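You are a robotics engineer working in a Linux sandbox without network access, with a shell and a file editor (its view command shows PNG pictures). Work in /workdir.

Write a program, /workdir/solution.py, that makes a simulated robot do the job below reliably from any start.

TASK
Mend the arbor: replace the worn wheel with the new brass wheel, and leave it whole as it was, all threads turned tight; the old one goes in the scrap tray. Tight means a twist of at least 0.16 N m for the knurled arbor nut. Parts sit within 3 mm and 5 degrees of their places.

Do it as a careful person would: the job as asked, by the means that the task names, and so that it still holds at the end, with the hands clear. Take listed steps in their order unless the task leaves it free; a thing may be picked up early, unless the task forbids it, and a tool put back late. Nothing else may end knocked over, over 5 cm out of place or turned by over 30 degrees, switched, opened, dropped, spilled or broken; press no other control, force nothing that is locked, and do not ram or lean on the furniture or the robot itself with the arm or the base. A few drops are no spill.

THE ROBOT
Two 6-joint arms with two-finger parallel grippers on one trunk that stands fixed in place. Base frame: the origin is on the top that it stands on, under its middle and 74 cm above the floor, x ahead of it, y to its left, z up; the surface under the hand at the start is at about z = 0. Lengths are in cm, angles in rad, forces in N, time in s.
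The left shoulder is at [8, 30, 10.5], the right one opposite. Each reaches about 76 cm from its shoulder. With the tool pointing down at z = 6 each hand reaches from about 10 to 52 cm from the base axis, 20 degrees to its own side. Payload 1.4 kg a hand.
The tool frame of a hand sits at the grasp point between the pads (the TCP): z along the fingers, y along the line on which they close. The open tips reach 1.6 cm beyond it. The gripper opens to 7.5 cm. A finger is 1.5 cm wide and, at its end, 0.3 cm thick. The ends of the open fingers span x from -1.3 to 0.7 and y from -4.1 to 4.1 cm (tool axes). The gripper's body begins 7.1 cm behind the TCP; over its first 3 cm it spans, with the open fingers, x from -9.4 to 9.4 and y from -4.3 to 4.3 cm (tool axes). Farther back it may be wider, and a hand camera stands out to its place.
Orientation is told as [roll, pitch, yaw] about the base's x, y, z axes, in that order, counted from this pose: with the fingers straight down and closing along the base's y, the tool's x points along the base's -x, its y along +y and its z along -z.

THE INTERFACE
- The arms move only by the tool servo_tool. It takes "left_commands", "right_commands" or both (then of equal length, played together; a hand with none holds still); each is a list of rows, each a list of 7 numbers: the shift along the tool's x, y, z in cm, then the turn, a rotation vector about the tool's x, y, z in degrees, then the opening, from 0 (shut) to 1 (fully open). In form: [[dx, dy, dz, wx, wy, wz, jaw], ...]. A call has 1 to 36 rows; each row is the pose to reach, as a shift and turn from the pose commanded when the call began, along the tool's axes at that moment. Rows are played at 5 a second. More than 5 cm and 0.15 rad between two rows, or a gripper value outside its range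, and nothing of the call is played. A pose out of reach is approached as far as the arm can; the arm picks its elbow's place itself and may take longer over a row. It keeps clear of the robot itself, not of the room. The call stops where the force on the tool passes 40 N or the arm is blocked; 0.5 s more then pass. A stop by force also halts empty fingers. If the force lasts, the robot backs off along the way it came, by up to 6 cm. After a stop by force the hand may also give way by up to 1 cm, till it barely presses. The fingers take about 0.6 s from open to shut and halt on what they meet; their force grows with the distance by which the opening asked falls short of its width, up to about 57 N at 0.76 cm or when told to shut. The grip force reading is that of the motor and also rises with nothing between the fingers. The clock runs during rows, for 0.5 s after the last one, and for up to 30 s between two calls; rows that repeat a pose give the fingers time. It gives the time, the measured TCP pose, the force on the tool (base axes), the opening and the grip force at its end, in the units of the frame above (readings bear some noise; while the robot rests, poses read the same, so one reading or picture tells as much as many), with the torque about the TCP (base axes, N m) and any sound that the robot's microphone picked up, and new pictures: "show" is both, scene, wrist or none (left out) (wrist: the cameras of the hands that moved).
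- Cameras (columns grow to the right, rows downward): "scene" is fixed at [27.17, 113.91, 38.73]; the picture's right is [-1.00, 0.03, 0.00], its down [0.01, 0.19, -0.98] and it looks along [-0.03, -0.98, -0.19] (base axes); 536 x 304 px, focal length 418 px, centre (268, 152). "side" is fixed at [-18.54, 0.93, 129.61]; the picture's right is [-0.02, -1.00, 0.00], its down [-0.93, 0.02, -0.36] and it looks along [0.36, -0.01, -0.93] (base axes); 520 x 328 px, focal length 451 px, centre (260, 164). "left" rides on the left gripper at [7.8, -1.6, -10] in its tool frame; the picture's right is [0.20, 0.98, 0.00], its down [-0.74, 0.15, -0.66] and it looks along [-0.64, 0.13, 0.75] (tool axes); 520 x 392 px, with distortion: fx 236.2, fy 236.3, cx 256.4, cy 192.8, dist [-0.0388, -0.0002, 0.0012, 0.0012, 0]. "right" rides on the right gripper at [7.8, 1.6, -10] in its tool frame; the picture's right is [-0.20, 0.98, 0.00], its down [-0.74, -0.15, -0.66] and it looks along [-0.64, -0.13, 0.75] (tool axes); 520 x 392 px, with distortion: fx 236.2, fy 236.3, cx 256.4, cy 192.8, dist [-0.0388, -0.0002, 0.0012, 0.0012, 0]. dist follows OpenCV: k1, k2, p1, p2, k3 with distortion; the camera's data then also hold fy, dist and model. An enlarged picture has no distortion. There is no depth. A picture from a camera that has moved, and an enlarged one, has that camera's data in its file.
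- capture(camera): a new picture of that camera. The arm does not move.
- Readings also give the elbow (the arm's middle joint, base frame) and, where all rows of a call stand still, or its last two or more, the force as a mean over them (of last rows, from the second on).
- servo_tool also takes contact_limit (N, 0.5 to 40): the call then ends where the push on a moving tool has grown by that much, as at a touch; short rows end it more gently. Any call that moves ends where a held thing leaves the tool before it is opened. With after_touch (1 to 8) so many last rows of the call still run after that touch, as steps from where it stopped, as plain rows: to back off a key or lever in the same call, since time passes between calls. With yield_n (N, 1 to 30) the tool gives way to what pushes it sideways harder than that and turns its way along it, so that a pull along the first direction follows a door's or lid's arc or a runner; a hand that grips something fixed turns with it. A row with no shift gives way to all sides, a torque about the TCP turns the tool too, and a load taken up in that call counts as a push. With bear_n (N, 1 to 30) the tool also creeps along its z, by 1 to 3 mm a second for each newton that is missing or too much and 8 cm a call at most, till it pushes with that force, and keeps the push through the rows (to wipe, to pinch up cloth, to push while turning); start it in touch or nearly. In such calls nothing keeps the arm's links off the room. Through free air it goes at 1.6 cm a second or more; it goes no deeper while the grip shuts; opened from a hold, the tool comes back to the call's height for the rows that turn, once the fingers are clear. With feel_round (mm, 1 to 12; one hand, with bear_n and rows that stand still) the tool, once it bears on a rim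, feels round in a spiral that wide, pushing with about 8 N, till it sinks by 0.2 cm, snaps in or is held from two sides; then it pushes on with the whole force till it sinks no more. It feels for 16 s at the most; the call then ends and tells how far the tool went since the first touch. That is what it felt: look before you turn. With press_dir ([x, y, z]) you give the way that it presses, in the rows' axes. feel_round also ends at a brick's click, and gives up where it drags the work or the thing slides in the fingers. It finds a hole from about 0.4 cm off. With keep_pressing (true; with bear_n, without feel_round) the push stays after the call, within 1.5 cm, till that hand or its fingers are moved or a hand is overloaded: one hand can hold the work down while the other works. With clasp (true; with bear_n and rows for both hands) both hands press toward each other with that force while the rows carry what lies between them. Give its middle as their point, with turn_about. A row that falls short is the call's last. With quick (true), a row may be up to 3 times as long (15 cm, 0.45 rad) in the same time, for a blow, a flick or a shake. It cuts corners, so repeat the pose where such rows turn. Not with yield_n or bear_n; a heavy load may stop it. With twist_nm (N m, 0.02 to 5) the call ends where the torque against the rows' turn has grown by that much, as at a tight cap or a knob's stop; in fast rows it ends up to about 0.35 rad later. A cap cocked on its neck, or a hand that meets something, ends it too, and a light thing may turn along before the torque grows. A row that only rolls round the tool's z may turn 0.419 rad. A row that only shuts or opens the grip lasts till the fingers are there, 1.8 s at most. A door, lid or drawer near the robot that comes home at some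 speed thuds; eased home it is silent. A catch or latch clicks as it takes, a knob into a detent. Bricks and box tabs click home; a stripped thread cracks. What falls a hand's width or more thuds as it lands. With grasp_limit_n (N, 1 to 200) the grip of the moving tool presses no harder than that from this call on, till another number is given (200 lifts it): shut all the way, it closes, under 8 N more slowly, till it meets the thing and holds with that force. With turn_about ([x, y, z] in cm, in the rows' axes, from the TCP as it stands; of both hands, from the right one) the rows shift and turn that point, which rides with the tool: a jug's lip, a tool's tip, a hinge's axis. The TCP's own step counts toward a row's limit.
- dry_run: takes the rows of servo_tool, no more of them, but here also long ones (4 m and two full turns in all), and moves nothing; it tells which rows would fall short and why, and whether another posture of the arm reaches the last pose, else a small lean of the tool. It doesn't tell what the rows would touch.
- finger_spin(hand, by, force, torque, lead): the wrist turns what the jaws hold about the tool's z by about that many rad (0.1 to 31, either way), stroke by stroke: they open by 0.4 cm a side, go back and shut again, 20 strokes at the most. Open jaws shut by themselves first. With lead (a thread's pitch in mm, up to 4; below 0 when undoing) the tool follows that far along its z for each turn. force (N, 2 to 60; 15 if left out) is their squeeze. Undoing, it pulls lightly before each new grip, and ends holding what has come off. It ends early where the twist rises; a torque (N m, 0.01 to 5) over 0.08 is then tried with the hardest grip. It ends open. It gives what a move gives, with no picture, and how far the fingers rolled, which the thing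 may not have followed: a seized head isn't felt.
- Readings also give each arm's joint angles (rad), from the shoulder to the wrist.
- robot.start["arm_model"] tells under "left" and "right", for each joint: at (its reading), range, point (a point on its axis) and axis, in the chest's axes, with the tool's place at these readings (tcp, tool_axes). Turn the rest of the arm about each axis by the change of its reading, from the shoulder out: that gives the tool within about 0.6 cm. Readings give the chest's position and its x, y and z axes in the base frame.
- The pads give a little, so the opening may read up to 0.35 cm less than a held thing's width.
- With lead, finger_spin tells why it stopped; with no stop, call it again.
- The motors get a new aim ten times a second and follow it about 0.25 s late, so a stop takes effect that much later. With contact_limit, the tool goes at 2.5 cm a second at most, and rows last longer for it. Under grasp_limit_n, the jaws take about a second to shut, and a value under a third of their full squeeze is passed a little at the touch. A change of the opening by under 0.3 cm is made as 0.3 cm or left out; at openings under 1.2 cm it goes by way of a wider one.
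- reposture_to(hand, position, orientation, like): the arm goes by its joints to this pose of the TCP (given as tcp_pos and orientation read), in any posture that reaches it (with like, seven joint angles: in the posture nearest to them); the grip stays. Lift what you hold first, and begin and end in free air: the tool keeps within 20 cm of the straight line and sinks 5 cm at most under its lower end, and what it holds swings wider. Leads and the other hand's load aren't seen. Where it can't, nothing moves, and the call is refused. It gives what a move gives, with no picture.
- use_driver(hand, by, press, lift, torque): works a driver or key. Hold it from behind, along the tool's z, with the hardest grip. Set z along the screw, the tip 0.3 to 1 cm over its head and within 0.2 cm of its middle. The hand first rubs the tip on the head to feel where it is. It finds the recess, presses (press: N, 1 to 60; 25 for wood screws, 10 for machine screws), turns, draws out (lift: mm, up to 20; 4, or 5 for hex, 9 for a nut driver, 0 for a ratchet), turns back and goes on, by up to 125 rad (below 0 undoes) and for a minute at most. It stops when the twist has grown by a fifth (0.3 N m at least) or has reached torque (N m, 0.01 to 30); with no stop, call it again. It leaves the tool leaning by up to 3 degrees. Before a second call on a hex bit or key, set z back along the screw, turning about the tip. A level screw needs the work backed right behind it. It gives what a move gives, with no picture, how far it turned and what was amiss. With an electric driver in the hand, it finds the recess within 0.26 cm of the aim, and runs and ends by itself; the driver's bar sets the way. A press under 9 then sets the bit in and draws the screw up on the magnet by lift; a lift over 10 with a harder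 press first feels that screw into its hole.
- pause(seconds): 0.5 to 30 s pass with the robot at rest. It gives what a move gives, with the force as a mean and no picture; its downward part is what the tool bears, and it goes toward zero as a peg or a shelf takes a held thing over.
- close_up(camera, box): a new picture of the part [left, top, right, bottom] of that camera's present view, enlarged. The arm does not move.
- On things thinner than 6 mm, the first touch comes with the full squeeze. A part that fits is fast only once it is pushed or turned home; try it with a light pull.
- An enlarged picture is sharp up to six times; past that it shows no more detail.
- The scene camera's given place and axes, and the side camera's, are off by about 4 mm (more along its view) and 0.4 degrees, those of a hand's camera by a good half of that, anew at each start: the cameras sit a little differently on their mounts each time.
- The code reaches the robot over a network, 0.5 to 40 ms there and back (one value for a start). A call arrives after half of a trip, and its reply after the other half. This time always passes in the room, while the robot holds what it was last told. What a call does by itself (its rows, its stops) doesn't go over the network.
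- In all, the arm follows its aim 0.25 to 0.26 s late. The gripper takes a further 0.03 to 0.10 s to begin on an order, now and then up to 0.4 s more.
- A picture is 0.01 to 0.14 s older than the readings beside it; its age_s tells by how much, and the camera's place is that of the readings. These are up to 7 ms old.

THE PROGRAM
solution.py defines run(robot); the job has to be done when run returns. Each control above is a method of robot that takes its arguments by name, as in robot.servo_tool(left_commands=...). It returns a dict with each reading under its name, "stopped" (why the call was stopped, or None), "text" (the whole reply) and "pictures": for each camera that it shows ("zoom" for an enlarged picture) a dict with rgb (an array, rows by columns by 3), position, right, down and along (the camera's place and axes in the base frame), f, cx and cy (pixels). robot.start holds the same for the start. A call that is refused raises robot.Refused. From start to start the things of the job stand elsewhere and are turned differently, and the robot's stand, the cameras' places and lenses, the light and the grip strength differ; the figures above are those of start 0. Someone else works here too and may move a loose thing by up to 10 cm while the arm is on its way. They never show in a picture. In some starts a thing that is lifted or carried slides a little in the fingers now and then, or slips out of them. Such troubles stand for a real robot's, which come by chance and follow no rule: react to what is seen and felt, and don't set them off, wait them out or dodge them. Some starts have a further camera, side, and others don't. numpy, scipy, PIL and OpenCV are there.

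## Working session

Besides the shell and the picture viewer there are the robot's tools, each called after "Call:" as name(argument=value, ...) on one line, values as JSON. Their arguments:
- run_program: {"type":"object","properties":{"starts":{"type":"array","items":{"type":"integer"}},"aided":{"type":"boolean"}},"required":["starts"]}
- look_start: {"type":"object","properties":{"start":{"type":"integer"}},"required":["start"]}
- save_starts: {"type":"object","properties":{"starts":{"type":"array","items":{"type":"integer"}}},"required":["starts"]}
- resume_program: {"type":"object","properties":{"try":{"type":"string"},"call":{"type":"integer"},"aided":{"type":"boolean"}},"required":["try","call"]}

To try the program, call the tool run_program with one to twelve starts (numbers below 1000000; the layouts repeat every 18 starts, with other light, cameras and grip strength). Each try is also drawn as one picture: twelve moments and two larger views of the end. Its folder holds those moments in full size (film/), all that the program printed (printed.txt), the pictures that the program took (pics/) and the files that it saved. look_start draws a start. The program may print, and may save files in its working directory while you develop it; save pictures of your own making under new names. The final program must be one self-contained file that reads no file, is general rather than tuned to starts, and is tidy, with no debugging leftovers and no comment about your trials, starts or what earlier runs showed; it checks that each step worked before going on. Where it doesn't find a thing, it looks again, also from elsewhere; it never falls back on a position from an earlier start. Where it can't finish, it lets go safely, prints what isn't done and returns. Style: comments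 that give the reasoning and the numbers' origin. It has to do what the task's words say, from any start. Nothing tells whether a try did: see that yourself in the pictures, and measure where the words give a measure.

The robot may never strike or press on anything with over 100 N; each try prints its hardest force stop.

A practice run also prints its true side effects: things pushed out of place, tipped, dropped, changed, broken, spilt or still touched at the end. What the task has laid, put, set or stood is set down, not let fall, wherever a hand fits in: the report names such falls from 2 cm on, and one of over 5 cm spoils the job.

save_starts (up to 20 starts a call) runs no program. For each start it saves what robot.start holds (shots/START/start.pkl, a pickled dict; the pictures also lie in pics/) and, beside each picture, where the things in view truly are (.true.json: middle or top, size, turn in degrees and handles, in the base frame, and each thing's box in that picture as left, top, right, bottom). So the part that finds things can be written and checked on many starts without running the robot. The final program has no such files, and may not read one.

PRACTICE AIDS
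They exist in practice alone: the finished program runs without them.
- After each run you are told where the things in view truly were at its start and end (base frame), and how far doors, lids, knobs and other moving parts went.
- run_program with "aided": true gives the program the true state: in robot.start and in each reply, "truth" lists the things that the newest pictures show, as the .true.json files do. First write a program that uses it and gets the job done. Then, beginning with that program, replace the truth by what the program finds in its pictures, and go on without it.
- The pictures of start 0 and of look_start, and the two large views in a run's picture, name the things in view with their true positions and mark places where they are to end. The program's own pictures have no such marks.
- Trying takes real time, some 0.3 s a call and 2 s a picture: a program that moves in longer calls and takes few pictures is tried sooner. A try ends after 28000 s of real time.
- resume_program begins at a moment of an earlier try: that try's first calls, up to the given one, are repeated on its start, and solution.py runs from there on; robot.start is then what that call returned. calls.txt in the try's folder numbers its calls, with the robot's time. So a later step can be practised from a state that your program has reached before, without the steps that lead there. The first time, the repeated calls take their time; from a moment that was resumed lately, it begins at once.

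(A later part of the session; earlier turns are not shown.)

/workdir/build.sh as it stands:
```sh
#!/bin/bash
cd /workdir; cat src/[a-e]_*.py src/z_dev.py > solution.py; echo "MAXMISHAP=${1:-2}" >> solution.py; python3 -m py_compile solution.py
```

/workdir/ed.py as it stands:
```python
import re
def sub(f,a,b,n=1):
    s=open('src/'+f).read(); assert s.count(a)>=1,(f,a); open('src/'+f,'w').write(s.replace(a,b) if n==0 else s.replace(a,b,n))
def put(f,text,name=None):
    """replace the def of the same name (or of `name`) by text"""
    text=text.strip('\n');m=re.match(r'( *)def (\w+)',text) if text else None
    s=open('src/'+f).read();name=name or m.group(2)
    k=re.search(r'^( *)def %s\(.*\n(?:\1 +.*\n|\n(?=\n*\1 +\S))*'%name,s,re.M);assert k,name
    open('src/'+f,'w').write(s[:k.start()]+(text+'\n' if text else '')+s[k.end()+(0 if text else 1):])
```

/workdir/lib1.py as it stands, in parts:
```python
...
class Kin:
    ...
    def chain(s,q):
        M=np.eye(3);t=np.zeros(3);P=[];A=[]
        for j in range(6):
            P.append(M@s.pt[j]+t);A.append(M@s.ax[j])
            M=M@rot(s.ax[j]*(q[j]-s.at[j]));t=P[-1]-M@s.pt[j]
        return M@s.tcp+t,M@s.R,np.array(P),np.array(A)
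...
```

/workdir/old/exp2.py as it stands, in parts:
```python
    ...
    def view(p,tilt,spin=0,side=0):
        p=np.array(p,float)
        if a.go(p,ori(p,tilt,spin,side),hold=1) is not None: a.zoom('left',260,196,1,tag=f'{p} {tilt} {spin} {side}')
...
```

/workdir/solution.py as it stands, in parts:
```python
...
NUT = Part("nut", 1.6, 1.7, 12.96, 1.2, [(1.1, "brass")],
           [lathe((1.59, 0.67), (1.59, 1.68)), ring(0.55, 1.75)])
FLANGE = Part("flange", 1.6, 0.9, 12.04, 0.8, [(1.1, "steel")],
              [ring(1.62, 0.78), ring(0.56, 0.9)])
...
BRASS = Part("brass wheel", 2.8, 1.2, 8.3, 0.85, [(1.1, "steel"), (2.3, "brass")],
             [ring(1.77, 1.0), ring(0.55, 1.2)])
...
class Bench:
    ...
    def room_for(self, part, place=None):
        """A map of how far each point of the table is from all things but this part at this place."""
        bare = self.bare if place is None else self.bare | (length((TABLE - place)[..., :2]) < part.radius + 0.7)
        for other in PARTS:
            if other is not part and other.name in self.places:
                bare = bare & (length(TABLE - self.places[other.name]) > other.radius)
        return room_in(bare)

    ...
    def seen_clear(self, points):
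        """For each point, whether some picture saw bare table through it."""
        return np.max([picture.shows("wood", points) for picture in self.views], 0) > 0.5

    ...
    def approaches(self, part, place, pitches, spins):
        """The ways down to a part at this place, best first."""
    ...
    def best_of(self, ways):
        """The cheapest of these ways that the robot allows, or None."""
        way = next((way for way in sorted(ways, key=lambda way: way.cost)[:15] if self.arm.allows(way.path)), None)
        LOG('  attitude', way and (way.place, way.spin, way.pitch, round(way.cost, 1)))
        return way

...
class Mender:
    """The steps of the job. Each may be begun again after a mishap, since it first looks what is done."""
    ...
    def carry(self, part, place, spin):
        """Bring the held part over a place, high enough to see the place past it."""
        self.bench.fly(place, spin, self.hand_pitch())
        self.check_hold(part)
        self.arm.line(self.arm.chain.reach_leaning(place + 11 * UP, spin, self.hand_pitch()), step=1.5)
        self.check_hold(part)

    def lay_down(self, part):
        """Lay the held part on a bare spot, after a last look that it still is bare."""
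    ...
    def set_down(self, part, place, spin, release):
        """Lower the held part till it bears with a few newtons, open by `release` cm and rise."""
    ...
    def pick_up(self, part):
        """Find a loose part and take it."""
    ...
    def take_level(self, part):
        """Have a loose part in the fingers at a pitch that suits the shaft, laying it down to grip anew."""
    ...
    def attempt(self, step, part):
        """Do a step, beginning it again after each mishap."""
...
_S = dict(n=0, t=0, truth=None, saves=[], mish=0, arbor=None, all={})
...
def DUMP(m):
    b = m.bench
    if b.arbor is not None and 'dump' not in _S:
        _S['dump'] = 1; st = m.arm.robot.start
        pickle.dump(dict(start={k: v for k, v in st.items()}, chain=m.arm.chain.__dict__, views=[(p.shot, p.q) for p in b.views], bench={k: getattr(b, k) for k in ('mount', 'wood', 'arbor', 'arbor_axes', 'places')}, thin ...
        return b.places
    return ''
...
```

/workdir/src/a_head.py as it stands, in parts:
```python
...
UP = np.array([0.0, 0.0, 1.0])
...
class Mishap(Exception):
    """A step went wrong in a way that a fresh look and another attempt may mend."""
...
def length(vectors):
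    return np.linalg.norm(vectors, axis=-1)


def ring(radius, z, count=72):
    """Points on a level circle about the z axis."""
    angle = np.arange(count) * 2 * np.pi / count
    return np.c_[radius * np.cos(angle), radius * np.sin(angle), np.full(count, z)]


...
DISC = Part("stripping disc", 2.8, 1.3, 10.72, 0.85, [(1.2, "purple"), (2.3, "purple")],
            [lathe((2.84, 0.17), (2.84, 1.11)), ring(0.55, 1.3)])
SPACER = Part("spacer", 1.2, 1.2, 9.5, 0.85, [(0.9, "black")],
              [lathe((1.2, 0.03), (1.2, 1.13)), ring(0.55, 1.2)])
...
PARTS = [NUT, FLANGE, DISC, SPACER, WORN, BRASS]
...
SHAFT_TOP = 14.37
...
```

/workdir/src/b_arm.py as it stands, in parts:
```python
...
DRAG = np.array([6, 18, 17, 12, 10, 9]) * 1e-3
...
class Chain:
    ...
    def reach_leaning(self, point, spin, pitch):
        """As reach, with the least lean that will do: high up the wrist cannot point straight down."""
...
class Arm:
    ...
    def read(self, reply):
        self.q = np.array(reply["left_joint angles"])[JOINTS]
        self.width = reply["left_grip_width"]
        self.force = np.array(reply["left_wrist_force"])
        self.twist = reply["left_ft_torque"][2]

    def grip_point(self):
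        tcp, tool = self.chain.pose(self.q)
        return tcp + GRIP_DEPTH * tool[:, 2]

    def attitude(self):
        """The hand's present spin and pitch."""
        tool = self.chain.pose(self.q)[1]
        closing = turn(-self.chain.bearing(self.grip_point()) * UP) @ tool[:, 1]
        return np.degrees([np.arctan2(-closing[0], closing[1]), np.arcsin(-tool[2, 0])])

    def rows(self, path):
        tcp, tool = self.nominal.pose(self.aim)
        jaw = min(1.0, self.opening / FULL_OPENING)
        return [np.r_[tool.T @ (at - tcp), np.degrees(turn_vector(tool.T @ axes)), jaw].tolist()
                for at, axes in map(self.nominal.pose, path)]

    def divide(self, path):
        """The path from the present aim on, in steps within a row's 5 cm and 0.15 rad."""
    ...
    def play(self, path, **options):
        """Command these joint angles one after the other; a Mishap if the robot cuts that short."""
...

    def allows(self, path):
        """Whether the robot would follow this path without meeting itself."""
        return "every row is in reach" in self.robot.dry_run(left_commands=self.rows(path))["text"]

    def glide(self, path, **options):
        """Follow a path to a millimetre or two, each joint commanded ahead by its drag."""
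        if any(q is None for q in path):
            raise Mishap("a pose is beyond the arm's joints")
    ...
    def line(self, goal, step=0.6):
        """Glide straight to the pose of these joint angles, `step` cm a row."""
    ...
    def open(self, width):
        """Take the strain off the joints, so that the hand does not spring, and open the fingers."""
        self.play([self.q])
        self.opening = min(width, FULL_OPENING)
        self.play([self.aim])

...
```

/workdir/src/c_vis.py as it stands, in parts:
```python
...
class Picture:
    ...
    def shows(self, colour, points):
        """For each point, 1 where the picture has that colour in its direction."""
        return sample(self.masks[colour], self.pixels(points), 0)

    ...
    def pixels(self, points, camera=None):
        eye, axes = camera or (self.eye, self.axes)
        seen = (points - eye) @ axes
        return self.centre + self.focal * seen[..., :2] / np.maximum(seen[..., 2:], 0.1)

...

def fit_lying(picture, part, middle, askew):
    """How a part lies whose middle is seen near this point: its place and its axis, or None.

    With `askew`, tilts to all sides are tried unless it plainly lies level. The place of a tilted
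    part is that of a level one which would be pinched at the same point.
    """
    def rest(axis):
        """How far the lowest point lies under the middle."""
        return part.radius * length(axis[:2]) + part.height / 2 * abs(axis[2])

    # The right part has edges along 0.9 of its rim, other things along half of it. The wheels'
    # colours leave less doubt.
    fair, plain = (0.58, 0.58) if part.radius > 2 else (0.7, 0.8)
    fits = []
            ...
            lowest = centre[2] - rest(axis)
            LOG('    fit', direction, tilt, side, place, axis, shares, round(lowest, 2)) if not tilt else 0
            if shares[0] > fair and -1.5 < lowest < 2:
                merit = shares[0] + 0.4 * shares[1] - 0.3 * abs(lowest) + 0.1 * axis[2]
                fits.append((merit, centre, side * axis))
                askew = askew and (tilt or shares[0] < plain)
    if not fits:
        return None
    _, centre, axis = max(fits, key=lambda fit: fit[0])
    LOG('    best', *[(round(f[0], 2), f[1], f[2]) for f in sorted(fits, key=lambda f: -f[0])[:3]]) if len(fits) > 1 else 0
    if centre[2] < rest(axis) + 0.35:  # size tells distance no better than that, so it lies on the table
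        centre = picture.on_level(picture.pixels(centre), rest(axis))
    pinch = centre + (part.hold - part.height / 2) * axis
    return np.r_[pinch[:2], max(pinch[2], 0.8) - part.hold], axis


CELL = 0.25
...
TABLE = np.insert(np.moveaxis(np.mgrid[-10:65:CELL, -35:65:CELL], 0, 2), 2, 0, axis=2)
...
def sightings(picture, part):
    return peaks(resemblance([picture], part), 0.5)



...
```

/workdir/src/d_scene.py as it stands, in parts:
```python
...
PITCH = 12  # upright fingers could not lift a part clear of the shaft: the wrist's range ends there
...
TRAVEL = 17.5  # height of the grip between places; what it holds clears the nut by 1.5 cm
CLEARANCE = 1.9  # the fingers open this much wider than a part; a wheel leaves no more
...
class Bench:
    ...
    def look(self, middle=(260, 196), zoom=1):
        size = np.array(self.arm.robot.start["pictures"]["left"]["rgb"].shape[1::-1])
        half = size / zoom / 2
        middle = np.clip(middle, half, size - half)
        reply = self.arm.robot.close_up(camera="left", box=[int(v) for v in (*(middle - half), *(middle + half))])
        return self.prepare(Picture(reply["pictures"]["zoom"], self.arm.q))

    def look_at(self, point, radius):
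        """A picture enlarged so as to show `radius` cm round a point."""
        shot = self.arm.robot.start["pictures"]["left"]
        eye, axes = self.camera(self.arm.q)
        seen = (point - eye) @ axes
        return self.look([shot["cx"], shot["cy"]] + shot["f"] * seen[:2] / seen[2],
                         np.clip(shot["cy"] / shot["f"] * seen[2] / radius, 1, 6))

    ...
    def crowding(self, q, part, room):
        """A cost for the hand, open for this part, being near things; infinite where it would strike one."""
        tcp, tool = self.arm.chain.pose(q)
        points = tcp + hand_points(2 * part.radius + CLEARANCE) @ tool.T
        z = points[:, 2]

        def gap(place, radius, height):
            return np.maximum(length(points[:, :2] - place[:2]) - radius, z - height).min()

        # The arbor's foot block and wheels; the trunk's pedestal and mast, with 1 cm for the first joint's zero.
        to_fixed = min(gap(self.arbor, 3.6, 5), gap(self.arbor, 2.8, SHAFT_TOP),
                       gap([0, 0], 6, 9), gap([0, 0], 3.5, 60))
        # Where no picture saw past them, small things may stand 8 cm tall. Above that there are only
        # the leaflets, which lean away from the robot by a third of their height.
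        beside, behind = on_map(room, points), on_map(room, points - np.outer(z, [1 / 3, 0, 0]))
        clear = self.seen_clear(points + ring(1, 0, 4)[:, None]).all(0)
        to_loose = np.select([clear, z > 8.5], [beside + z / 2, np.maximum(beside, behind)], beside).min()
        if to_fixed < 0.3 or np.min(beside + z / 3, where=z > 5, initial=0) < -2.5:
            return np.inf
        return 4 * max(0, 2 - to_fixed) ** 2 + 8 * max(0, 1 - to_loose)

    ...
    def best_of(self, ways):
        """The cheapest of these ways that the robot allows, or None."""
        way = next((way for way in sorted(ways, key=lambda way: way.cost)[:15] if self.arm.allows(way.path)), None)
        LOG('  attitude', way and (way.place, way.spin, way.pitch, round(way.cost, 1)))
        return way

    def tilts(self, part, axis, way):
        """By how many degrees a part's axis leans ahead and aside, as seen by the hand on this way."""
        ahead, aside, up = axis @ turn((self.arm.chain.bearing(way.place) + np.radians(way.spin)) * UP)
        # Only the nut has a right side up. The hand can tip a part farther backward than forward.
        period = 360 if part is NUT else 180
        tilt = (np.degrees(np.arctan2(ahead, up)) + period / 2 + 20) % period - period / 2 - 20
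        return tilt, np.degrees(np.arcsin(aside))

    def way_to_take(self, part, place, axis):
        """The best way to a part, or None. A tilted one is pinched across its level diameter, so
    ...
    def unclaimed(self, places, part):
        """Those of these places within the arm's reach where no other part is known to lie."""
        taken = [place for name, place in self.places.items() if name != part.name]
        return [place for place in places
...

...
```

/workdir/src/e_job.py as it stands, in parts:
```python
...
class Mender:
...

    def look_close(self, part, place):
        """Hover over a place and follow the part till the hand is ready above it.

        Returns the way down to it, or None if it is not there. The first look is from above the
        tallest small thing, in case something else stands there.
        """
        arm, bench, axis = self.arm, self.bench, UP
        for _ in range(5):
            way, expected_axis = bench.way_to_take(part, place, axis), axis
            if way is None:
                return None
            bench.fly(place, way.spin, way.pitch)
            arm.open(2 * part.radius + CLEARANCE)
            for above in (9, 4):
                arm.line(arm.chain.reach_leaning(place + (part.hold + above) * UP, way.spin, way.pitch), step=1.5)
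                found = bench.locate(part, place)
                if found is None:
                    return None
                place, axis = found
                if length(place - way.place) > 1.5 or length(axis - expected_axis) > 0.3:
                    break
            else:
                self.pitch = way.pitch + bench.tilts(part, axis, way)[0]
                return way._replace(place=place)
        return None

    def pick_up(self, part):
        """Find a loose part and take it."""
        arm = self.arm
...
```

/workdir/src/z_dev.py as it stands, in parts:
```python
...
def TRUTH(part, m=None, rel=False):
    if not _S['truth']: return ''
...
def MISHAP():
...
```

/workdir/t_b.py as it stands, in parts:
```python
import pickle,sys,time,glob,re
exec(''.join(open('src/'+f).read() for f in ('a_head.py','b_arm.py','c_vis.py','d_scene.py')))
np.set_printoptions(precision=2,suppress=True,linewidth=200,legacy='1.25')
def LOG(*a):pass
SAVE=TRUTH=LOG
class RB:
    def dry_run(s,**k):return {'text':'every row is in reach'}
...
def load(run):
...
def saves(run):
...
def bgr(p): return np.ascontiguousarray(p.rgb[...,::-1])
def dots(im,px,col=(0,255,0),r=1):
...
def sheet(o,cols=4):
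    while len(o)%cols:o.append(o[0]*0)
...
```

Call:
run_program(starts=[31], aided=true)

```text
start 31: the program ran to its end; ended at 12 s after 502 calls; force stops 0; side effects: none; picture: runs/025_start31/film.png
truly, at the start (base frame, cm): arbor flange middle [26.5, 5.0, 5.5], turned -90.0 degrees; steel wire wheel middle [26.5, 5.0, 6.5], turned -90.0 degrees; arbor spacer middle [26.5, 5.0, 7.7], turned -90.0 degrees; brass wheel middle [17.4, 13.6, 0.6], turned 24.0 degrees; stripping disc middle [26.5, 5.0, 11.4], turned -90.0 degrees; arbor flange middle [26.5, 5.0, 12.5], turned -90.0 degrees; knurled arbor nut middle [26.5, 5.0, 13.8], turned -90.0 degrees; worn wheel middle [26.5, 5.0, 8.9], turned -90.0 degrees; scrap top [23.5, -8.2, 0.4], turned -99.0 degrees; pedal body middle [35.5, 30.5, 3.9], turned -90.0 degrees; pedal dust cap middle [27.5, 28.2, 1.1], turned -90.0 degrees; knurled axle nut middle [27.5, 34.5, 0.6], turned -90.0 degrees; small green bearing middle [21.0, 34.5, 1.7], turned -90.0 degrees; large red bearing middle [21.0, 40.0, 1.7], turned -90.0 degrees; pedal reflector middle [21.0, 45.6, 3.7], turned -90.0 degrees; pedal leaflet middle [57.4, 51.0, 13.3], turned -90.0 degrees
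truly, at the end (base frame, cm): arbor flange middle [26.5, 5.0, 5.5], turned -90.0 degrees; steel wire wheel middle [26.5, 5.0, 6.5], turned -90.0 degrees; arbor spacer middle [26.5, 5.0, 7.7], turned -90.0 degrees; brass wheel middle [17.4, 13.6, 0.6], turned 24.0 degrees; stripping disc middle [26.5, 5.0, 11.4], turned -90.0 degrees; arbor flange middle [26.5, 5.0, 12.5], turned -90.0 degrees; knurled arbor nut middle [26.5, 5.0, 13.8], turned -90.0 degrees; worn wheel middle [26.5, 5.0, 8.9], turned -90.0 degrees; scrap top [23.5, -8.2, 0.4], turned -99.0 degrees; pedal body middle [35.5, 30.5, 3.9], turned -90.0 degrees; pedal dust cap middle [27.5, 28.2, 1.1], turned -90.0 degrees; knurled axle nut middle [27.5, 34.5, 0.6], turned -90.0 degrees; small green bearing middle [21.0, 34.5, 1.7], turned -90.0 degrees; large red bearing middle [21.0, 40.0, 1.7], turned -90.0 degrees; pedal reflector middle [21.0, 45.6, 3.7], turned -90.0 degrees; pedal leaflet middle [57.4, 51.0, 13.3], turned -90.0 degrees
25 -30     -     -     -     -     -    -j    -j    -j    -j    -j   8.5   8.5     -     -     -
25   0     -     -     -     -     -     -  11.0   9.5   9.5   9.5   9.5   8.5   8.5     -  11.0
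25  12     -     -  11.0     -     -     -  11.0   9.5   9.5   9.5   9.5   9.5   8.5     -     -
25  26    -j   8.5   7.5   7.5   9.5   9.5   9.5   9.5   9.5   9.5  11.0  11.0   9.5     -    -j
25  42    -j    -j   6.5   6.5   6.5   7.5     -     -   8.5   9.5     -     -     -    -j    -j
25  55    -j    -j    -j   6.5   6.5   7.5     -     -   8.5   9.5     -     -    -j    -j    -j
60 -30     -     -     -     -     -     -     -     -     -     -   9.5  11.0     -     -     -
60   0     -     -     -     -     -     -     -     -     -  11.0   9.5   9.5   9.5   9.5   8.5
60  12     -     -     -     -     -  11.0     -     -     -  11.0   9.5   9.5   9.5   9.5   9.5
60  26    -j     -   9.5   9.5   8.5   7.5     -     -   9.5   9.5   9.5  11.0     -     -    -j
60  42    -j    -j    -j   7.5   7.5     -     -     -     -   8.5   8.5   9.5    -j    -j    -j
60  55    -j    -j    -j    -j   6.5     -    -j    -j    -j   8.5   8.5    -j    -j    -j    -j
-10 -30     -     -     -     -    -j    -j    -j    -j    -j    -j    -j   6.5   6.5     -     -
-10   0     -     -     -  11.0  11.0   9.5   9.5   9.5   9.5   8.5   9.5     -  11.0   7.5   7.5
-10  12     -     -     -  11.0  11.0   9.5   9.5   9.5   9.5   9.5     -     -     -   8.5   8.5
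-10  26     -   7.5   9.5   9.5   9.5   9.5   9.5  11.0  11.0  11.0     -     -     -   9.5   9.5
-10  42    -j   9.5   7.5   7.5   8.5   9.5   9.5  11.0     -     -     -     -     -     -    -j
-10  55    -j    -j   7.5   7.5   8.5   8.5   9.5  11.0     -     -     -     -     -    -j    -j
left hand would fall short: row 1, 2, 3 (row 1: joint 6 at its end (1 is at the shoulder); short by 21.0 cm and 1.466 rad; no clear posture reaches the last pose from here)
left hand would fall short: row 1, 2, 3 (row 1: the arm would meet the robot's body; short by 2.2 cm and 0.052 rad; no clear posture reaches the last pose from here)
left hand would fall short: row 2, 3 (row 2: the arm would meet the robot's body; short by 11.8 cm and 0.349 rad; no clear posture reaches the last pose from here)
left hand would fall short: row 2, 3 (row 2: the arm would meet the robot's body; short by 0.4 cm and 0.0 rad; no clear posture reaches the last pose from here; it does with the tool turned by [-0.07, 0.244, 0.0] rad about the base axes)
```

```bash
cd /workdir && cat > t_v.py <<'E'
from t_b import *
o=[]
for s in saves(sys.argv[1]):
    if s['tag']=='table' and str(s['n']) in sys.argv[2:]:
        p=s['p'];im=bgr(p).copy();dots(im,p.pixels(s['more'][0]+ring(s['P'].radius,.85,12)));im=cv2.resize(im,(400,300));cv2.putText(im,str(s['n']),(2,14),0,.5,(255,255,255));o.append(im)
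sheet(o,3)
E
python3 t_v.py 024_start29 446 448 455 457 468 507 523 582 589
```

```text
(no output)
```

View /workdir/view/m.png

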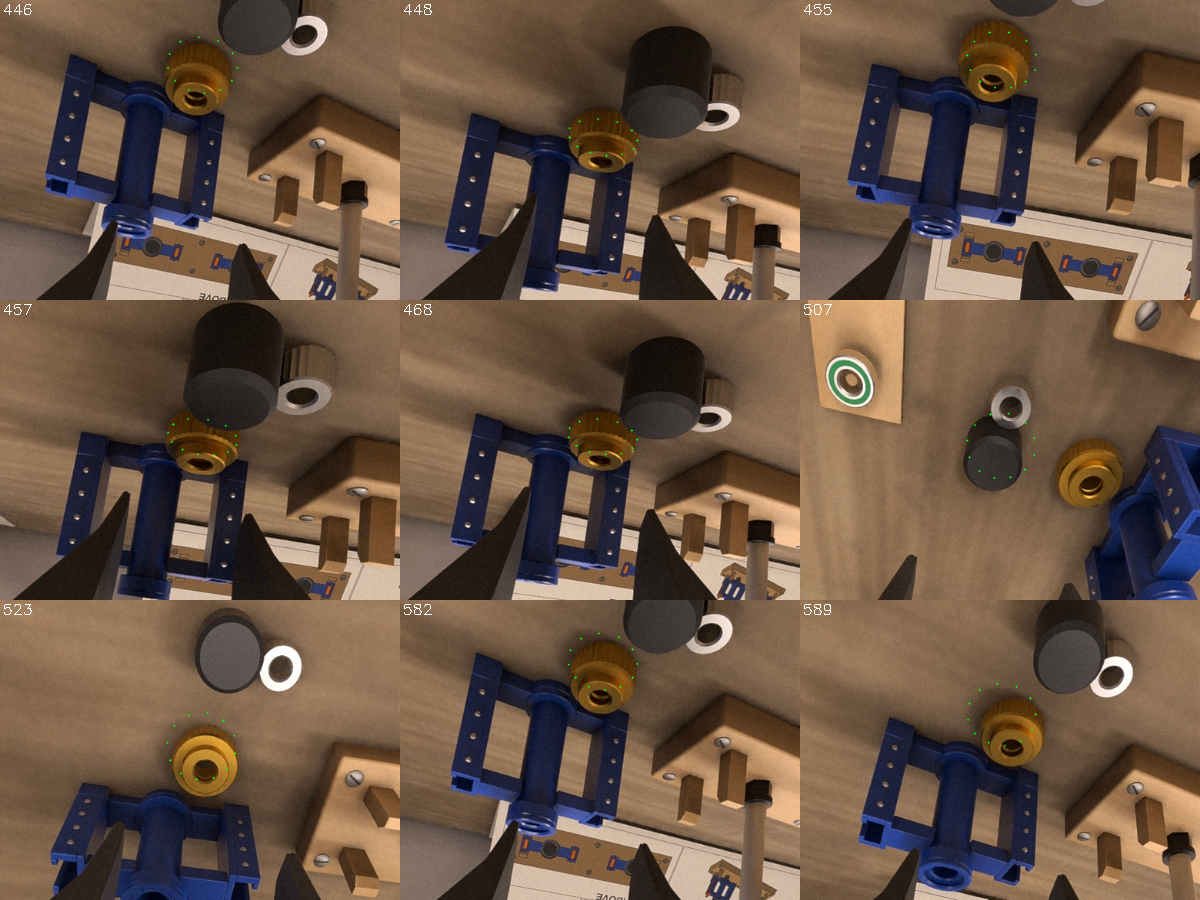

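```bash
cd /workdir && python3 - <<'E'
from ed import *
put('b_arm.py','''
    def allows(self, path):
        """Whether the robot would follow this path without meeting itself."""
        steps = self.divide(path)
        steps = steps[::-(len(steps) // 37 + 1)][::-1]  # thinned to a call's 36 rows, keeping the last
        return "every row is in reach" in self.robot.dry_run(left_commands=self.rows(steps))["text"]
''')
put('d_scene.py','''
    def way_up(self):
        """The joint angles at the travel height over the hand, with less spin where the wrist's range ends."""
        arm = self.arm
        above = np.r_[arm.grip_point()[:2], TRAVEL]
        choices = (arm.chain.reach_leaning(above, *arm.attitude() * [share, 1]) for share in (1, 0.9, 0.7, 0))
        return next((q for q in choices if q is not None), arm.q)

    def fly(self, place, spin=0, pitch=PITCH, height=TRAVEL):
        """Rise to the travel height, then swing over a place."""
        arm = self.arm
        if arm.grip_point()[2] < TRAVEL - 1:
            arm.line(self.way_up(), step=1.5)
        goal = arm.chain.reach_leaning(np.r_[place[:2], height], spin, pitch)
        if goal is None or arm.grip_point()[2] < TRAVEL - 2:
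            raise Mishap("a place is out of the arm's reach")
        arm.play([goal + DRAG * np.clip((goal - arm.q) / 0.01, -1, 1)] * 3)
''',name='fly')
sub('d_scene.py','''        way = next((way for way in sorted(ways, key=lambda way: way.cost)[:15] if self.arm.allows(way.path)), None)
''','''        up, ways = self.way_up(), sorted(ways, key=lambda way: way.cost)
        way = next((way for way in ways if self.arm.allows([up] + way.path)), None)
''')
sub('d_scene.py','''        LOG('  attitude', way and (way.place, way.spin, way.pitch, round(way.cost, 1)))''','''        LOG('  attitude', way and (way.place, way.spin, way.pitch, round(way.cost, 1), 'rank', [w is way for w in ways].index(True)), len(ways))''')
s=open('src/d_scene.py').read()
a=s.index("        # The arbor's foot block and wheels;");b=s.index("        # Where no picture saw past them")
s=s[:a]+'''        to_arbor = min(gap(self.arbor, 3.6, 5), gap(self.arbor, 2.8, SHAFT_TOP))  # its foot block and wheels
        to_trunk = min(gap([0, 0], 5, 9), gap([0, 0], 2.5, 60))  # the robot itself keeps the hand off it
'''+s[b:]
s=s.replace("if to_fixed < 0.3 or","if to_arbor < 0.3 or").replace("4 * max(0, 2 - to_fixed) ** 2 + 8 * max(0, 1 - to_loose)","4 * max(0, 2 - to_arbor) ** 2 + 4 * max(0, 2.5 - to_trunk) + 8 * max(0, 1 - to_loose)")
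open('src/d_scene.py','w').write(s)

sub('c_vis.py','''def fit_lying(picture, part, middle, askew):
    """How a part lies whose middle is seen near this point: its place and its axis, or None.

    With `askew`, tilts to all sides are tried unless it plainly lies level. The place of a tilted
    part is that of a level one which would be pinched at the same point.
    """''','''# How a part lies, and how well that fits the picture. The place of a tilted part is that of a
# level one which would be pinched at the same point.
Lie = namedtuple("Lie", "place axis merit")


def fit_lying(picture, part, middle, askew):
    """The Lie of a part whose middle is seen near this point, or None.

    With `askew`, tilts to all sides are tried unless it plainly lies level.
    """''')
sub('c_vis.py','    _, centre, axis = max(fits','    merit, centre, axis = max(fits')
sub('c_vis.py','return np.r_[pinch[:2], max(pinch[2], 0.8) - part.hold], axis','return Lie(np.r_[pinch[:2], max(pinch[2], 0.8) - part.hold], axis, merit)')
put('d_scene.py','''
    def measure(self, part, place, askew=False, before=None):
        """Enlarge a place: the part's Lie there, or None.

        While its colour stays there, the Lie from a moment `before` stands against a poorer view.
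        """
        picture = self.look_at(place + part.height * UP, 6.5)
        SAVE('table', picture, part, self, place)
        LOG('  measure', part.name, place, TRUTH(part))
        middles = [rough + part.height / 2 * UP for rough in sightings(picture, part)
                   if length((rough - place)[:2]) < 2.5]
        near = TABLE[length((TABLE - place)[..., :2]) < part.radius + 2] + (place[2] + part.hold) * UP
        coloured = near[np.max([picture.shows(colour, near) for _, colour in part.pattern], 0) > 0.5]
        if len(coloured) * CELL ** 2 > part.radius * part.height:  # half of what it shows edge on
            middles.append(coloured.mean(0))
        lie = next(filter(None, (fit_lying(picture, part, middle, askew) for middle in middles)), None)
        if before and any(length((middle - place)[:2]) < 1.5 for middle in middles):
            if not lie or length(lie.axis - before.axis) > 0.3 and lie.merit < before.merit:
                return before
        return lie
''')
put('d_scene.py','''
    def locate(self, part, place, before):
        """Measure a part at a place, or as far round it as someone may have pushed it; else None."""
        lie = self.measure(part, place, askew=True, before=before)
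        if lie:
            return lie
        around = self.unclaimed(sightings(self.look(), part), part)
        return next(filter(None, (self.measure(part, rough) for rough in around if length(rough - place) < 13)), None)
''')
put('e_job.py','''
    def look_close(self, part, place):
        """Hover over a place and follow the part till the hand is ready above it.

        Returns the way down to it, or None if it is not there. The first look is from above the
        tallest small thing, in case something else stands there.
        """
        arm, bench, axis, lie = self.arm, self.bench, UP, None
        for _ in range(6):
            way = bench.way_to_take(part, place, axis)
            if way is None:
                return None
            bench.fly(place, way.spin, way.pitch)
            arm.open(2 * part.radius + CLEARANCE)
            for above in (9, 4):
                arm.line(arm.chain.reach_leaning(place + (part.hold + above) * UP, way.spin, way.pitch), step=1.5)
                lie = bench.locate(part, place, lie)
                if lie is None:
                    return None
                place = lie.place
                if length(place - way.place) > 1.5 or length(lie.axis - axis) > 0.3:
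                    break
            else:
                self.pitch = way.pitch + bench.tilts(part, lie.axis, way)[0]
                return way._replace(place=place)
            axis = lie.axis
        return None
''')
E
cat > t_tk.py <<'E'
from t_b import *
import t_b
b=load(sys.argv[1]);P={p.name[0]:p for p in PARTS[::-1]};P['d']=DISC;P['s']=SPACER
b.best_of=lambda ways:sorted(ways,key=lambda w:w.cost)
for a in sys.argv[2:]:
    k,x,y=a.split(',');print(a,[(w.spin,w.pitch,round(w.cost)) for w in b.way_to_take(P[k],np.array([float(x),float(y),0]),UP)[:9]])
E
python3 t_tk.py 024_start31 s,6.2,3 n,7,0 f,4,6.5 d,8.5,2 d,5,7.5 s,6,-4.5 d,7,-6
```

```text
s,6.2,3 [(-75, 42, 50), (90, -30, 58), (105, -30, 61), (75, -30, 66), (45, -30, 73)]
n,7,0 [(90, -30, 41), (105, -30, 43), (60, -30, 56), (75, -30, 58), (-75, 42, 59)]
f,4,6.5 [(-30, 42, 30), (-45, 42, 44), (90, -30, 55), (-30, 34, 56), (-15, 34, 57), (75, -30, 57), (105, -30, 60), (-15, 42, 61)]
d,8.5,2 [(-75, 34, 17), (-75, 42, 27), (75, -30, 29), (-90, 34, 37), (60, -30, 38), (90, -30, 38), (105, -30, 40), (45, -30, 42), (-60, 42, 51)]
d,5,7.5 [(-30, 34, 17), (-30, 42, 23), (-45, 34, 23), (-45, 42, 24), (-30, 26, 31), (105, 12, 35), (105, -30, 49), (75, -30, 51), (105, 0, 51)]
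s,6,-4.5 [(105, -30, 43), (90, -30, 50), (75, -30, 54), (-90, 42, 77)]
d,7,-6 [(75, -30, 44), (0, 0, 48), (90, -30, 52), (105, -30, 52), (105, 0, 56), (90, 0, 67), (0, 12, 69), (90, 12, 69), (-90, 42, 74)]
```

```bash
cd /workdir && cat > src/x5.py <<'E'
def _run(robot):
    global MOST_PITCH
    m=Mender(robot);b=m.bench;arm=m.arm
    m.attempt(m.inspect,NUT);LOG('==','x',DUMP(m));m.attempt(m.park,NUT);m.attempt(m.park,FLANGE);m.attempt(m.park,DISC);m.attempt(m.park,SPACER)
    rs=np.random.RandomState(int(abs(arm.q[1])*1e6)%9999)
    for k,P in enumerate([SPACER,DISC,FLANGE,NUT,BRASS,SPACER,DISC,NUT]):
        old=b.places[P.name];room=b.room_for(P,old)-P.radius
        ok=(room>.9)&(room<1.6)&b.seen_clear(TABLE)&(length(TABLE-b.arbor)<22)&(length(TABLE-b.foot)<48)
        if k<3: ok&=length(TABLE)<P.radius+7.5
        C=TABLE[ok];way=None
        for t in C[rs.permutation(len(C))[:4]]:
            way=b.way_to_take(P,t,UP)
            if way:break
            print('no way',P.name,t)
        if not way:continue
        LOG('== relocate',P.name,old,way[:4])
        try:
            keep=b.way_to_take
            b.way_to_take=lambda part,place,axis:b.best_of(b.approaches(part,place,[way.pitch],range(-105,106,15)))
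            try:m.pick_up(P)
            finally:b.way_to_take=keep
            MOST_PITCH=45;m.carry(P,t,way.spin);m.set_down(P,t,way.spin,1.6)
        except (Mishap,GiveUp) as e:
            print('setup',P.name,e);m.upset=True
        MOST_PITCH=35;b.places[P.name]=t+(old-t)*min(1,8/length(old-t)) if length(old-t)<10 else t+[.7,.7,0]
        LOG('== fetch',P.name);t0=_S['t']
        try:
            m.attempt(lambda p:(b.fly(b.arbor),m.take_level(p),m.lay_down(p)),P);print('ok',P.name,t[:2],way.spin,way.pitch,round(way.cost),round(_S['t']-t0))
        except GiveUp as e:print('FAIL',P.name,t[:2],way.spin,way.pitch,round(way.cost),e)
    m.attempt(m.withdraw,P)
E
./build.sh 20; cat src/x5.py >> solution.py
```

```text
(no output)
```

Call:
run_program(starts=[31,45,40,48], aided=true)

```text
start 31: the program crashed; ended at 2264 s after 1426 calls; force stops 0; side effects: ab flange on the floor; ab strip disc is still touched; picture: runs/026_start31/film.png
truly, at the start (base frame, cm): arbor flange middle [26.5, 5.0, 5.5], turned -90.0 degrees; steel wire wheel middle [26.5, 5.0, 6.5], turned -90.0 degrees; arbor spacer middle [26.5, 5.0, 7.7], turned -90.0 degrees; brass wheel middle [17.4, 13.6, 0.6], turned 24.0 degrees; stripping disc middle [26.5, 5.0, 11.4], turned -90.0 degrees; arbor flange middle [26.5, 5.0, 12.5], turned -90.0 degrees; knurled arbor nut middle [26.5, 5.0, 13.8], turned -90.0 degrees; worn wheel middle [26.5, 5.0, 8.9], turned -90.0 degrees; scrap top [23.5, -8.2, 0.4], turned -99.0 degrees; pedal body middle [35.5, 30.5, 3.9], turned -90.0 degrees; pedal dust cap middle [27.5, 28.2, 1.1], turned -90.0 degrees; knurled axle nut middle [27.5, 34.5, 0.6], turned -90.0 degrees; small green bearing middle [21.0, 34.5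, 1.7], turned -90.0 degrees; large red bearing middle [21.0, 40.0, 1.7], turned -90.0 degrees; pedal reflector middle [21.0, 45.6, 3.7], turned -90.0 degrees; pedal leaflet middle [57.4, 51.0, 13.3], turned -90.0 degrees
truly, at the end (base frame, cm): arbor flange middle [26.5, 5.0, 5.5], turned -90.0 degrees; steel wire wheel middle [26.5, 5.0, 6.5], turned -90.0 degrees; arbor spacer middle [26.5, 5.0, 7.7], turned -90.0 degrees; brass wheel middle [12.7, -7.0, 0.6], turned -31.0 degrees; arbor spacer middle [29.9, 22.8, 0.6], turned -33.0 degrees; stripping disc middle [33.3, 21.0, 20.5], turned 24.0 degrees; arbor flange middle [-49.1, 304.4, -73.5], turned 87.0 degrees; knurled arbor nut middle [34.9, 13.8, 0.9], turned 49.0 degrees; worn wheel middle [26.5, 5.0, 8.9], turned -91.0 degrees; scrap top [23.9, -9.0, 0.4], turned -98.0 degrees; pedal body middle [35.5, 30.8, 3.9], turned -89.0 degrees; pedal dust cap middle [27.5, 28.2, 1.1], turned -90.0 degrees; knurled axle nut middle [27.5, 34.5, 0.6], turned -90.0 degrees; small green bearing middle [21.0, 34.5, 1.7], turned -90.0 degrees; scrap tray middle [23.9, -9.0, 1.4], turned -98.0 degrees; large red bearing middle [21.0, 40.0, 1.7], turned -90.0 degrees
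ger bare
Mishap: the spot for the flange is no longer bare
Mishap: the spot for the flange is no longer bare
Mishap: the spot for the flange is no longer bare
Mishap: the spot for the flange is no longer bare
Mishap: the spot for the flange is no longer bare
Mishap: the spot for the flange is no longer bare
Mishap: the spot for the flange is no longer bare
FAIL flange [8.5  1.25] 90 -30 64 there were too many mishaps
ok nut [4.5  5.25] -30 42 54 106
ok brass wheel [32.   22.25] -75 26 10 46
ok spacer [30.75 12.  ] 0 12 21 43
Mishap: the spot for the stripping disc is no longer bare
Mishap: the spot for the stripping disc is no longer bare
Mishap: the spot for the stripping disc is no longer bare
Mishap: the spot for the stripping disc is no longer bare
Mishap: the spot for the stripping disc is no longer bare
Mishap: the spot for the stripping disc is no longer bare
Mishap: the spot for the stripping disc is no longer bare
Traceback (most recent call last):
  File "solution.py", line 1386, in attempt
    return step(part)
  File "solution.py", line 1500, in <lambda>
    m.attempt(lambda p:(b.fly(b.arbor),m.take_level(p),m.lay_down(p)),P);print('ok',P.name,t[:2],way.spin,way.pitch,round(way.cost),round(_S['t']-t0))
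                                       ~~~~~~~~~~~~^^^
  File "solution.py", line 1205, in take_level
    self.lay_down(part)
    ~~~~~~~~~~~~~^^^^^^
  File "solution.py", line 1136, in lay_down
    raise Mishap("the spot for the %s is no longer bare" % part.name)
<run_path>.Mishap: the spot for the stripping disc is no longer bare

During handling of the above exception, another exception occurred:

Traceback (most recent call last):
  File "solution.py", line 1468, in run
    try: _run(_S['rb'])
         ~~~~^^^^^^^^^^
  File "solution.py", line 1500, in _run
    m.attempt(lambda p:(b.fly(b.arbor),m.take_level(p),m.lay_down(p)),P);print('ok',P.name,t[:2],way.spin,way.pitch,round(way.cost),round(_S['t']-t0))
    ~~~~~~~~~^^^^^^^^^^^^^^^^^^^^^^^^^^^^^^^^^^^^^^^^^^^^^^^^^^^^^^^^^^^
  File "solution.py", line 1391, in attempt
    MISHAP()
    ~~~~~~^^
  File "solution.py", line 1458, in MISHAP
    if _S['mish'] > MAXMISHAP: raise SystemError('dev stop')
                               ^^^^^^^^^^^^^^^^^^^^^^^^^^^^^
SystemError: dev stop

start 45: the program ran to its end; ended at 1549 s after 945 calls; force stops 0; side effects: pd cap was pushed out of place; picture: runs/026_start45/film.png
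truly, at the start (base frame, cm): steel wire wheel middle [26.5, 5.0, 6.5], turned -90.0 degrees; brass wheel middle [16.2, 14.4, 0.6], turned 110.0 degrees; stripping disc middle [26.5, 5.0, 11.4], turned -90.0 degrees; arbor flange middle [26.5, 5.0, 12.5], turned -90.0 degrees; knurled arbor nut middle [26.5, 5.0, 13.8], turned -90.0 degrees; worn wheel middle [26.5, 5.0, 8.9], turned -90.0 degrees; scrap top [18.0, -8.3, 0.4], turned -73.0 degrees; pedal body middle [35.5, 30.5, 3.9], turned -90.0 degrees; pedal dust cap middle [27.5, 28.2, 1.1], turned -90.0 degrees; knurled axle nut middle [27.5, 34.5, 0.6], turned -90.0 degrees; small green bearing middle [21.0, 34.5, 1.7], turned -90.0 degrees; large red bearing middle [21.0, 40.0, 1.7], turned -90.0 degrees; pedal reflector middle [21.0, 45.6, 3.7], turned -90.0 degrees; pedal leaflet middle [57.4, 51.0, 13.3], turned -90.0 degrees; pedal reflector middle [21.0, 49.2, 3.7], turned -90.0 degrees; arbor leaflet middle [47.5, -1.2, 13.3], turned -76.0 degrees
truly, at the end (base frame, cm): steel wire wheel middle [26.5, 5.0, 6.5], turned -90.0 degrees; arbor spacer middle [26.5, 5.0, 7.7], turned -90.0 degrees; brass wheel middle [28.5, 22.6, 0.6], turned -166.0 degrees; arbor spacer middle [6.6, -0.2, 0.6], turned -39.0 degrees; stripping disc middle [17.3, 13.7, 0.7], turned -105.0 degrees; arbor flange middle [22.7, 16.3, 0.5], turned -46.0 degrees; knurled arbor nut middle [15.6, 6.4, 0.9], turned 43.0 degrees; worn wheel middle [26.5, 5.0, 8.9], turned -90.0 degrees; scrap top [18.0, -8.4, 0.4], turned -73.0 degrees; pedal body middle [35.5, 30.5, 3.9], turned -90.0 degrees; knurled axle nut middle [27.5, 34.5, 0.6], turned -90.0 degrees; small green bearing middle [21.0, 34.5, 1.7], turned -90.0 degrees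; large red bearing middle [21.0, 40.0, 1.7], turned -90.0 degrees; pedal reflector middle [21.0, 45.6, 3.7], turned -90.0 degrees; pedal reflector middle [21.0, 49.2, 3.7], turned -90.0 degrees; arbor leaflet middle [47.6, -1.6, 13.3], turned -76.0 degrees
FAIL spacer [ 6.25 -0.75] 90 -30 73 the spacer was not found where the hand can take it
ok stripping disc [8.75 5.  ] -75 34 21 48
setup flange the hand met something above the flange
ok flange [5.25 4.75] 105 -30 71 97
ok nut [11.25 -1.5 ] -15 18 20 53
ok brass wheel [29.75 17.  ] 30 18 14 54
Mishap: the fingers closed to 0.0 cm, not on the spacer
Mishap: a pose was out of reach
FAIL spacer [33.25 -0.5 ] 45 18 45 the spacer was not found where the hand can take it
ok stripping disc [18.75  3.25] -75 18 17 47
ok nut [37.25 20.5 ] -45 34 29 86

start 40: the program ran to its end; ended at 1528 s after 937 calls; force stops 0; side effects: none; picture: runs/026_start40/film.png
truly, at the start (base frame, cm): steel wire wheel middle [31.5, 10.0, 6.5], turned -90.0 degrees; arbor spacer middle [31.5, 10.0, 7.7], turned -90.0 degrees; brass wheel middle [24.6, 17.9, 0.6], turned -31.0 degrees; stripping disc middle [31.5, 10.0, 11.4], turned -90.0 degrees; arbor flange middle [31.5, 10.0, 12.5], turned -90.0 degrees; knurled arbor nut middle [31.5, 10.0, 13.8], turned -90.0 degrees; worn wheel middle [31.5, 10.0, 8.9], turned -90.0 degrees; scrap top [20.7, -6.7, 0.4], turned -59.0 degrees; pedal body middle [40.5, 35.5, 3.9], turned -90.0 degrees; pedal dust cap middle [32.5, 33.2, 1.1], turned -90.0 degrees; knurled axle nut middle [32.5, 39.5, 0.6], turned -90.0 degrees; small green bearing middle [26.0, 39.5, 1.7], turned -90.0 degrees; large red bearing middle [26.0, 45.0, 1.7], turned -90.0 degrees; arbor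 leaflet middle [51.8, 2.6, 13.3], turned -107.0 degrees; scrap tray middle [20.7, -6.7, 1.4], turned -59.0 degrees; pedal parts board middle [26.0, 56.0, 1.2], turned -90.0 degrees
truly, at the end (base frame, cm): steel wire wheel middle [31.5, 10.0, 6.5], turned -90.0 degrees; arbor spacer middle [31.5, 10.0, 7.7], turned -90.0 degrees; brass wheel middle [26.7, 28.5, 0.6], turned -24.0 degrees; arbor spacer middle [18.8, 9.0, 0.6], turned 134.0 degrees; stripping disc middle [22.8, 18.0, 0.7], turned -97.0 degrees; arbor flange middle [31.5, 22.6, 0.5], turned -65.0 degrees; knurled arbor nut middle [37.6, 21.1, 0.9], turned 41.0 degrees; worn wheel middle [31.5, 10.0, 8.9], turned -90.0 degrees; scrap top [20.8, -6.8, 0.4], turned -59.0 degrees; pedal dust cap middle [32.5, 33.2, 1.1], turned -90.0 degrees; pedal body middle [40.5, 35.5, 3.9], turned -90.0 degrees; small green bearing middle [26.0, 39.5, 1.7], turned -90.0 degrees; knurled axle nut middle [32.5, 39.5, 0.6], turned -90.0 degrees; large red bearing middle [26.0, 45.0, 1.7], turned -90.0 degrees; pedal reflector middle [26.0, 50.6, 3.7], turned -90.0 degrees; pedal reflector middle [26.0, 54.2, 3.7], turned -90.0 degrees
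ok nut [19.  2.] -45 18 8 99
ok brass wheel [37.75  1.5 ] 30 26 28 49
Mishap: the spot for the spacer is no longer bare
Mishap: the spot for the spacer is no longer bare
Mishap: the spot for the spacer is no longer bare
Mishap: the spot for the spacer is no longer bare
Mishap: the spot for the spacer is no longer bare
Mishap: stopped in row 5 (left hand): the held thing left the tool; the commanded pose is now the measured one
FAIL spacer [38.  11.5] 75 12 37 the spacer was not found where the hand can take it
ok stripping disc [23.75 12.  ] 30 34 16 103
setup nut the hand met something above the nut
ok nut [36.25 17.5 ] 75 -30 27 96

start 48: the program ran to its end; ended at 1660 s after 1010 calls; force stops 8, the hardest at 48 N; side effects: none; picture: runs/026_start48/film.png
truly, at the start (base frame, cm): steel wire wheel middle [26.5, 5.0, 6.5], turned -90.0 degrees; arbor spacer middle [26.5, 5.0, 7.7], turned -90.0 degrees; brass wheel middle [20.8, 17.1, 0.6], turned -137.0 degrees; stripping disc middle [26.5, 5.0, 11.4], turned -90.0 degrees; arbor flange middle [26.5, 5.0, 12.5], turned -90.0 degrees; knurled arbor nut middle [26.5, 5.0, 13.8], turned -90.0 degrees; worn wheel middle [26.5, 5.0, 8.9], turned -90.0 degrees; scrap top [26.3, -9.9, 0.4], turned -71.0 degrees; pedal body middle [35.5, 30.5, 3.9], turned -90.0 degrees; pedal dust cap middle [27.5, 28.2, 1.1], turned -90.0 degrees; knurled axle nut middle [27.5, 34.5, 0.6], turned -90.0 degrees; small green bearing middle [21.0, 34.5, 1.7], turned -90.0 degrees; large red bearing middle [21.0, 40.0, 1.7], turned -90.0 degrees; pedal reflector middle [21.0, 45.6, 3.7], turned -90.0 degrees; scrap tray middle [26.3, -9.9, 1.4], turned -71.0 degrees; pedal leaflet middle [57.4, 51.0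, 13.3], turned -90.0 degrees
truly, at the end (base frame, cm): steel wire wheel middle [26.5, 5.0, 6.5], turned -94.0 degrees; arbor spacer middle [26.5, 5.0, 7.7], turned -94.0 degrees; brass wheel middle [20.9, 17.2, 0.6], turned -146.0 degrees; arbor spacer middle [15.6, -0.5, 0.6], turned -161.0 degrees; stripping disc middle [10.6, -12.5, 0.7], turned -87.0 degrees; arbor flange middle [6.3, 2.9, 0.5], turned -174.0 degrees; knurled arbor nut middle [27.5, 18.7, 0.9], turned -44.0 degrees; worn wheel middle [26.5, 5.0, 8.9], turned -85.0 degrees; scrap top [26.3, -9.9, 0.4], turned -71.0 degrees; pedal body middle [36.2, 31.0, 3.9], turned -80.0 degrees; pedal dust cap middle [27.5, 28.2, 1.1], turned -90.0 degrees; knurled axle nut middle [27.5, 34.5, 0.6], turned -90.0 degrees; small green bearing middle [21.0, 34.5, 1.7], turned -90.0 degrees; large red bearing middle [21.0, 40.0, 1.7], turned -90.0 degrees; pedal reflector middle [21.0, 45.6, 3.7], turned -90.0 degrees; scrap tray middle [26.3, -9.9, 1.4], turned -71.0 degrees
setup spacer a pose was out of reach
ok spacer [6.5 2. ] -75 42 61 65
ok stripping disc [5. 7.] -30 34 17 92
setup flange a pose was out of reach
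Mishap: a pose was out of reach
Mishap: a pose was out of reach
Mishap: a pose was out of reach
Mishap: a pose was out of reach
Mishap: a pose was out of reach
Mishap: a pose was out of reach
Mishap: a pose was out of reach
Mishap: a pose was out of reach
Mishap: a pose was out of reach
Mishap: a pose was out of reach
FAIL flange [6.25 3.25] -60 42 48 there were too many mishaps
Mishap: stopped in row 8 (left hand): the force on the tool passed its limit at 46 N (the readings are from after the stop); the commanded pose is now the measured one
Mishap: stopped in row 8 (left hand): the force on the tool passed its limit at 48 N (the readings are from after the stop); the commanded pose is now the measured one
Mishap: stopped in row 8 (left hand): the force on the tool passed its limit at 47 N (the readings are from after the stop); the commanded pose is now the measured one
Mishap: stopped in row 8 (left hand): the force on the tool passed its limit at 46 N (the readings are from after the stop); the commanded pose is now the measured one
Mishap: stopped in row 7 (left hand): the force on the tool passed its limit at 46 N (the readings are from after the stop); the commanded pose is now the measured one
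Mishap: stopped in row 7 (left hand): the force on the tool passed its limit at 45 N (the readings are from after the stop); the commanded pose is now the measured one
Mishap: stopped in row 7 (left hand): the force on the tool passed its limit at 44 N (the readings are from after the stop); the commanded pose is now the measured one
Mishap: stopped in row 7 (left hand): the force on the tool passed its limit at 45 N (the readings are from after the stop); the commanded pose is now the measured one
ok nut [33.25  9.5 ] 30 18 67 200
Mishap: the spot for the brass wheel is no longer bare
ok brass wheel [30.25 24.25] -90 12 8 148
ok spacer [12.75 11.5 ] 30 26 14 46
ok stripping disc [32.5  13.75] 0 42 58 91
Mishap: stopped in row 1 (left hand): the held thing left the tool; the commanded pose is now the measured one
ok nut [31. 26.] 45 12 17 128
```

```bash
cd /workdir && cat > lg2.sh <<'E'
#!/bin/bash
# lg2.sh run  from to
awk -F/ -v a=$2 -v b=$3 '$1>=a && $1<=b' runs/$1/log.txt | grep -E "==|MISHAP|attitude|bare|gripped|measure| set |sightings|attempt" | sed -E "s/array|[(),']//g; s/([0-9]\.[0-9])[0-9]+/\1/g; s/\/[0-9]+s//; s/ +/ /g; s/\[ /[/g; s/ \]/]/g; s/attempt <lambda> //; s/ _play2 play//" | cut -c1-125
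E
chmod +x lg2.sh; for s in 31 45 40 48; do echo $s $(grep "== " runs/026_start$s/log.txt | awk '{print $1,$3,$4}' | sed 's/\/[0-9]*s//'); done
```

```text
31 50 x {'brass 218 relocate spacer 242 fetch spacer 300 relocate stripping 324 fetch stripping 510 relocate flange 534 fetch flange 920 relocate nut 944 fetch nut 1010 relocate brass 1034 fetch brass 1062 relocate spacer 1086 fetch spacer 1114 relocate stripping 1138 fetch stripping
45 50 x {'brass 223 relocate spacer 247 fetch spacer 314 relocate stripping 337 fetch stripping 366 relocate flange 377 fetch flange 443 relocate nut 466 fetch nut 503 relocate brass 527 fetch brass 562 relocate spacer 653 fetch spacer 816 relocate stripping 840 fetch stripping 868 relocate nut 891 fetch nut
40 50 x {'brass 219 relocate nut 242 fetch nut 303 relocate brass 327 fetch brass 355 relocate spacer 379 fetch spacer 696 relocate stripping 757 fetch stripping 820 relocate nut 869 fetch nut
48 50 x {'brass 219 relocate spacer 238 fetch spacer 276 relocate stripping 300 fetch stripping 354 relocate flange 378 fetch flange 490 relocate nut 514 fetch nut 656 relocate brass 680 fetch brass 771 relocate spacer 795 fetch spacer 822 relocate stripping 848 fetch stripping 901 relocate nut 924 fetch nut
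```

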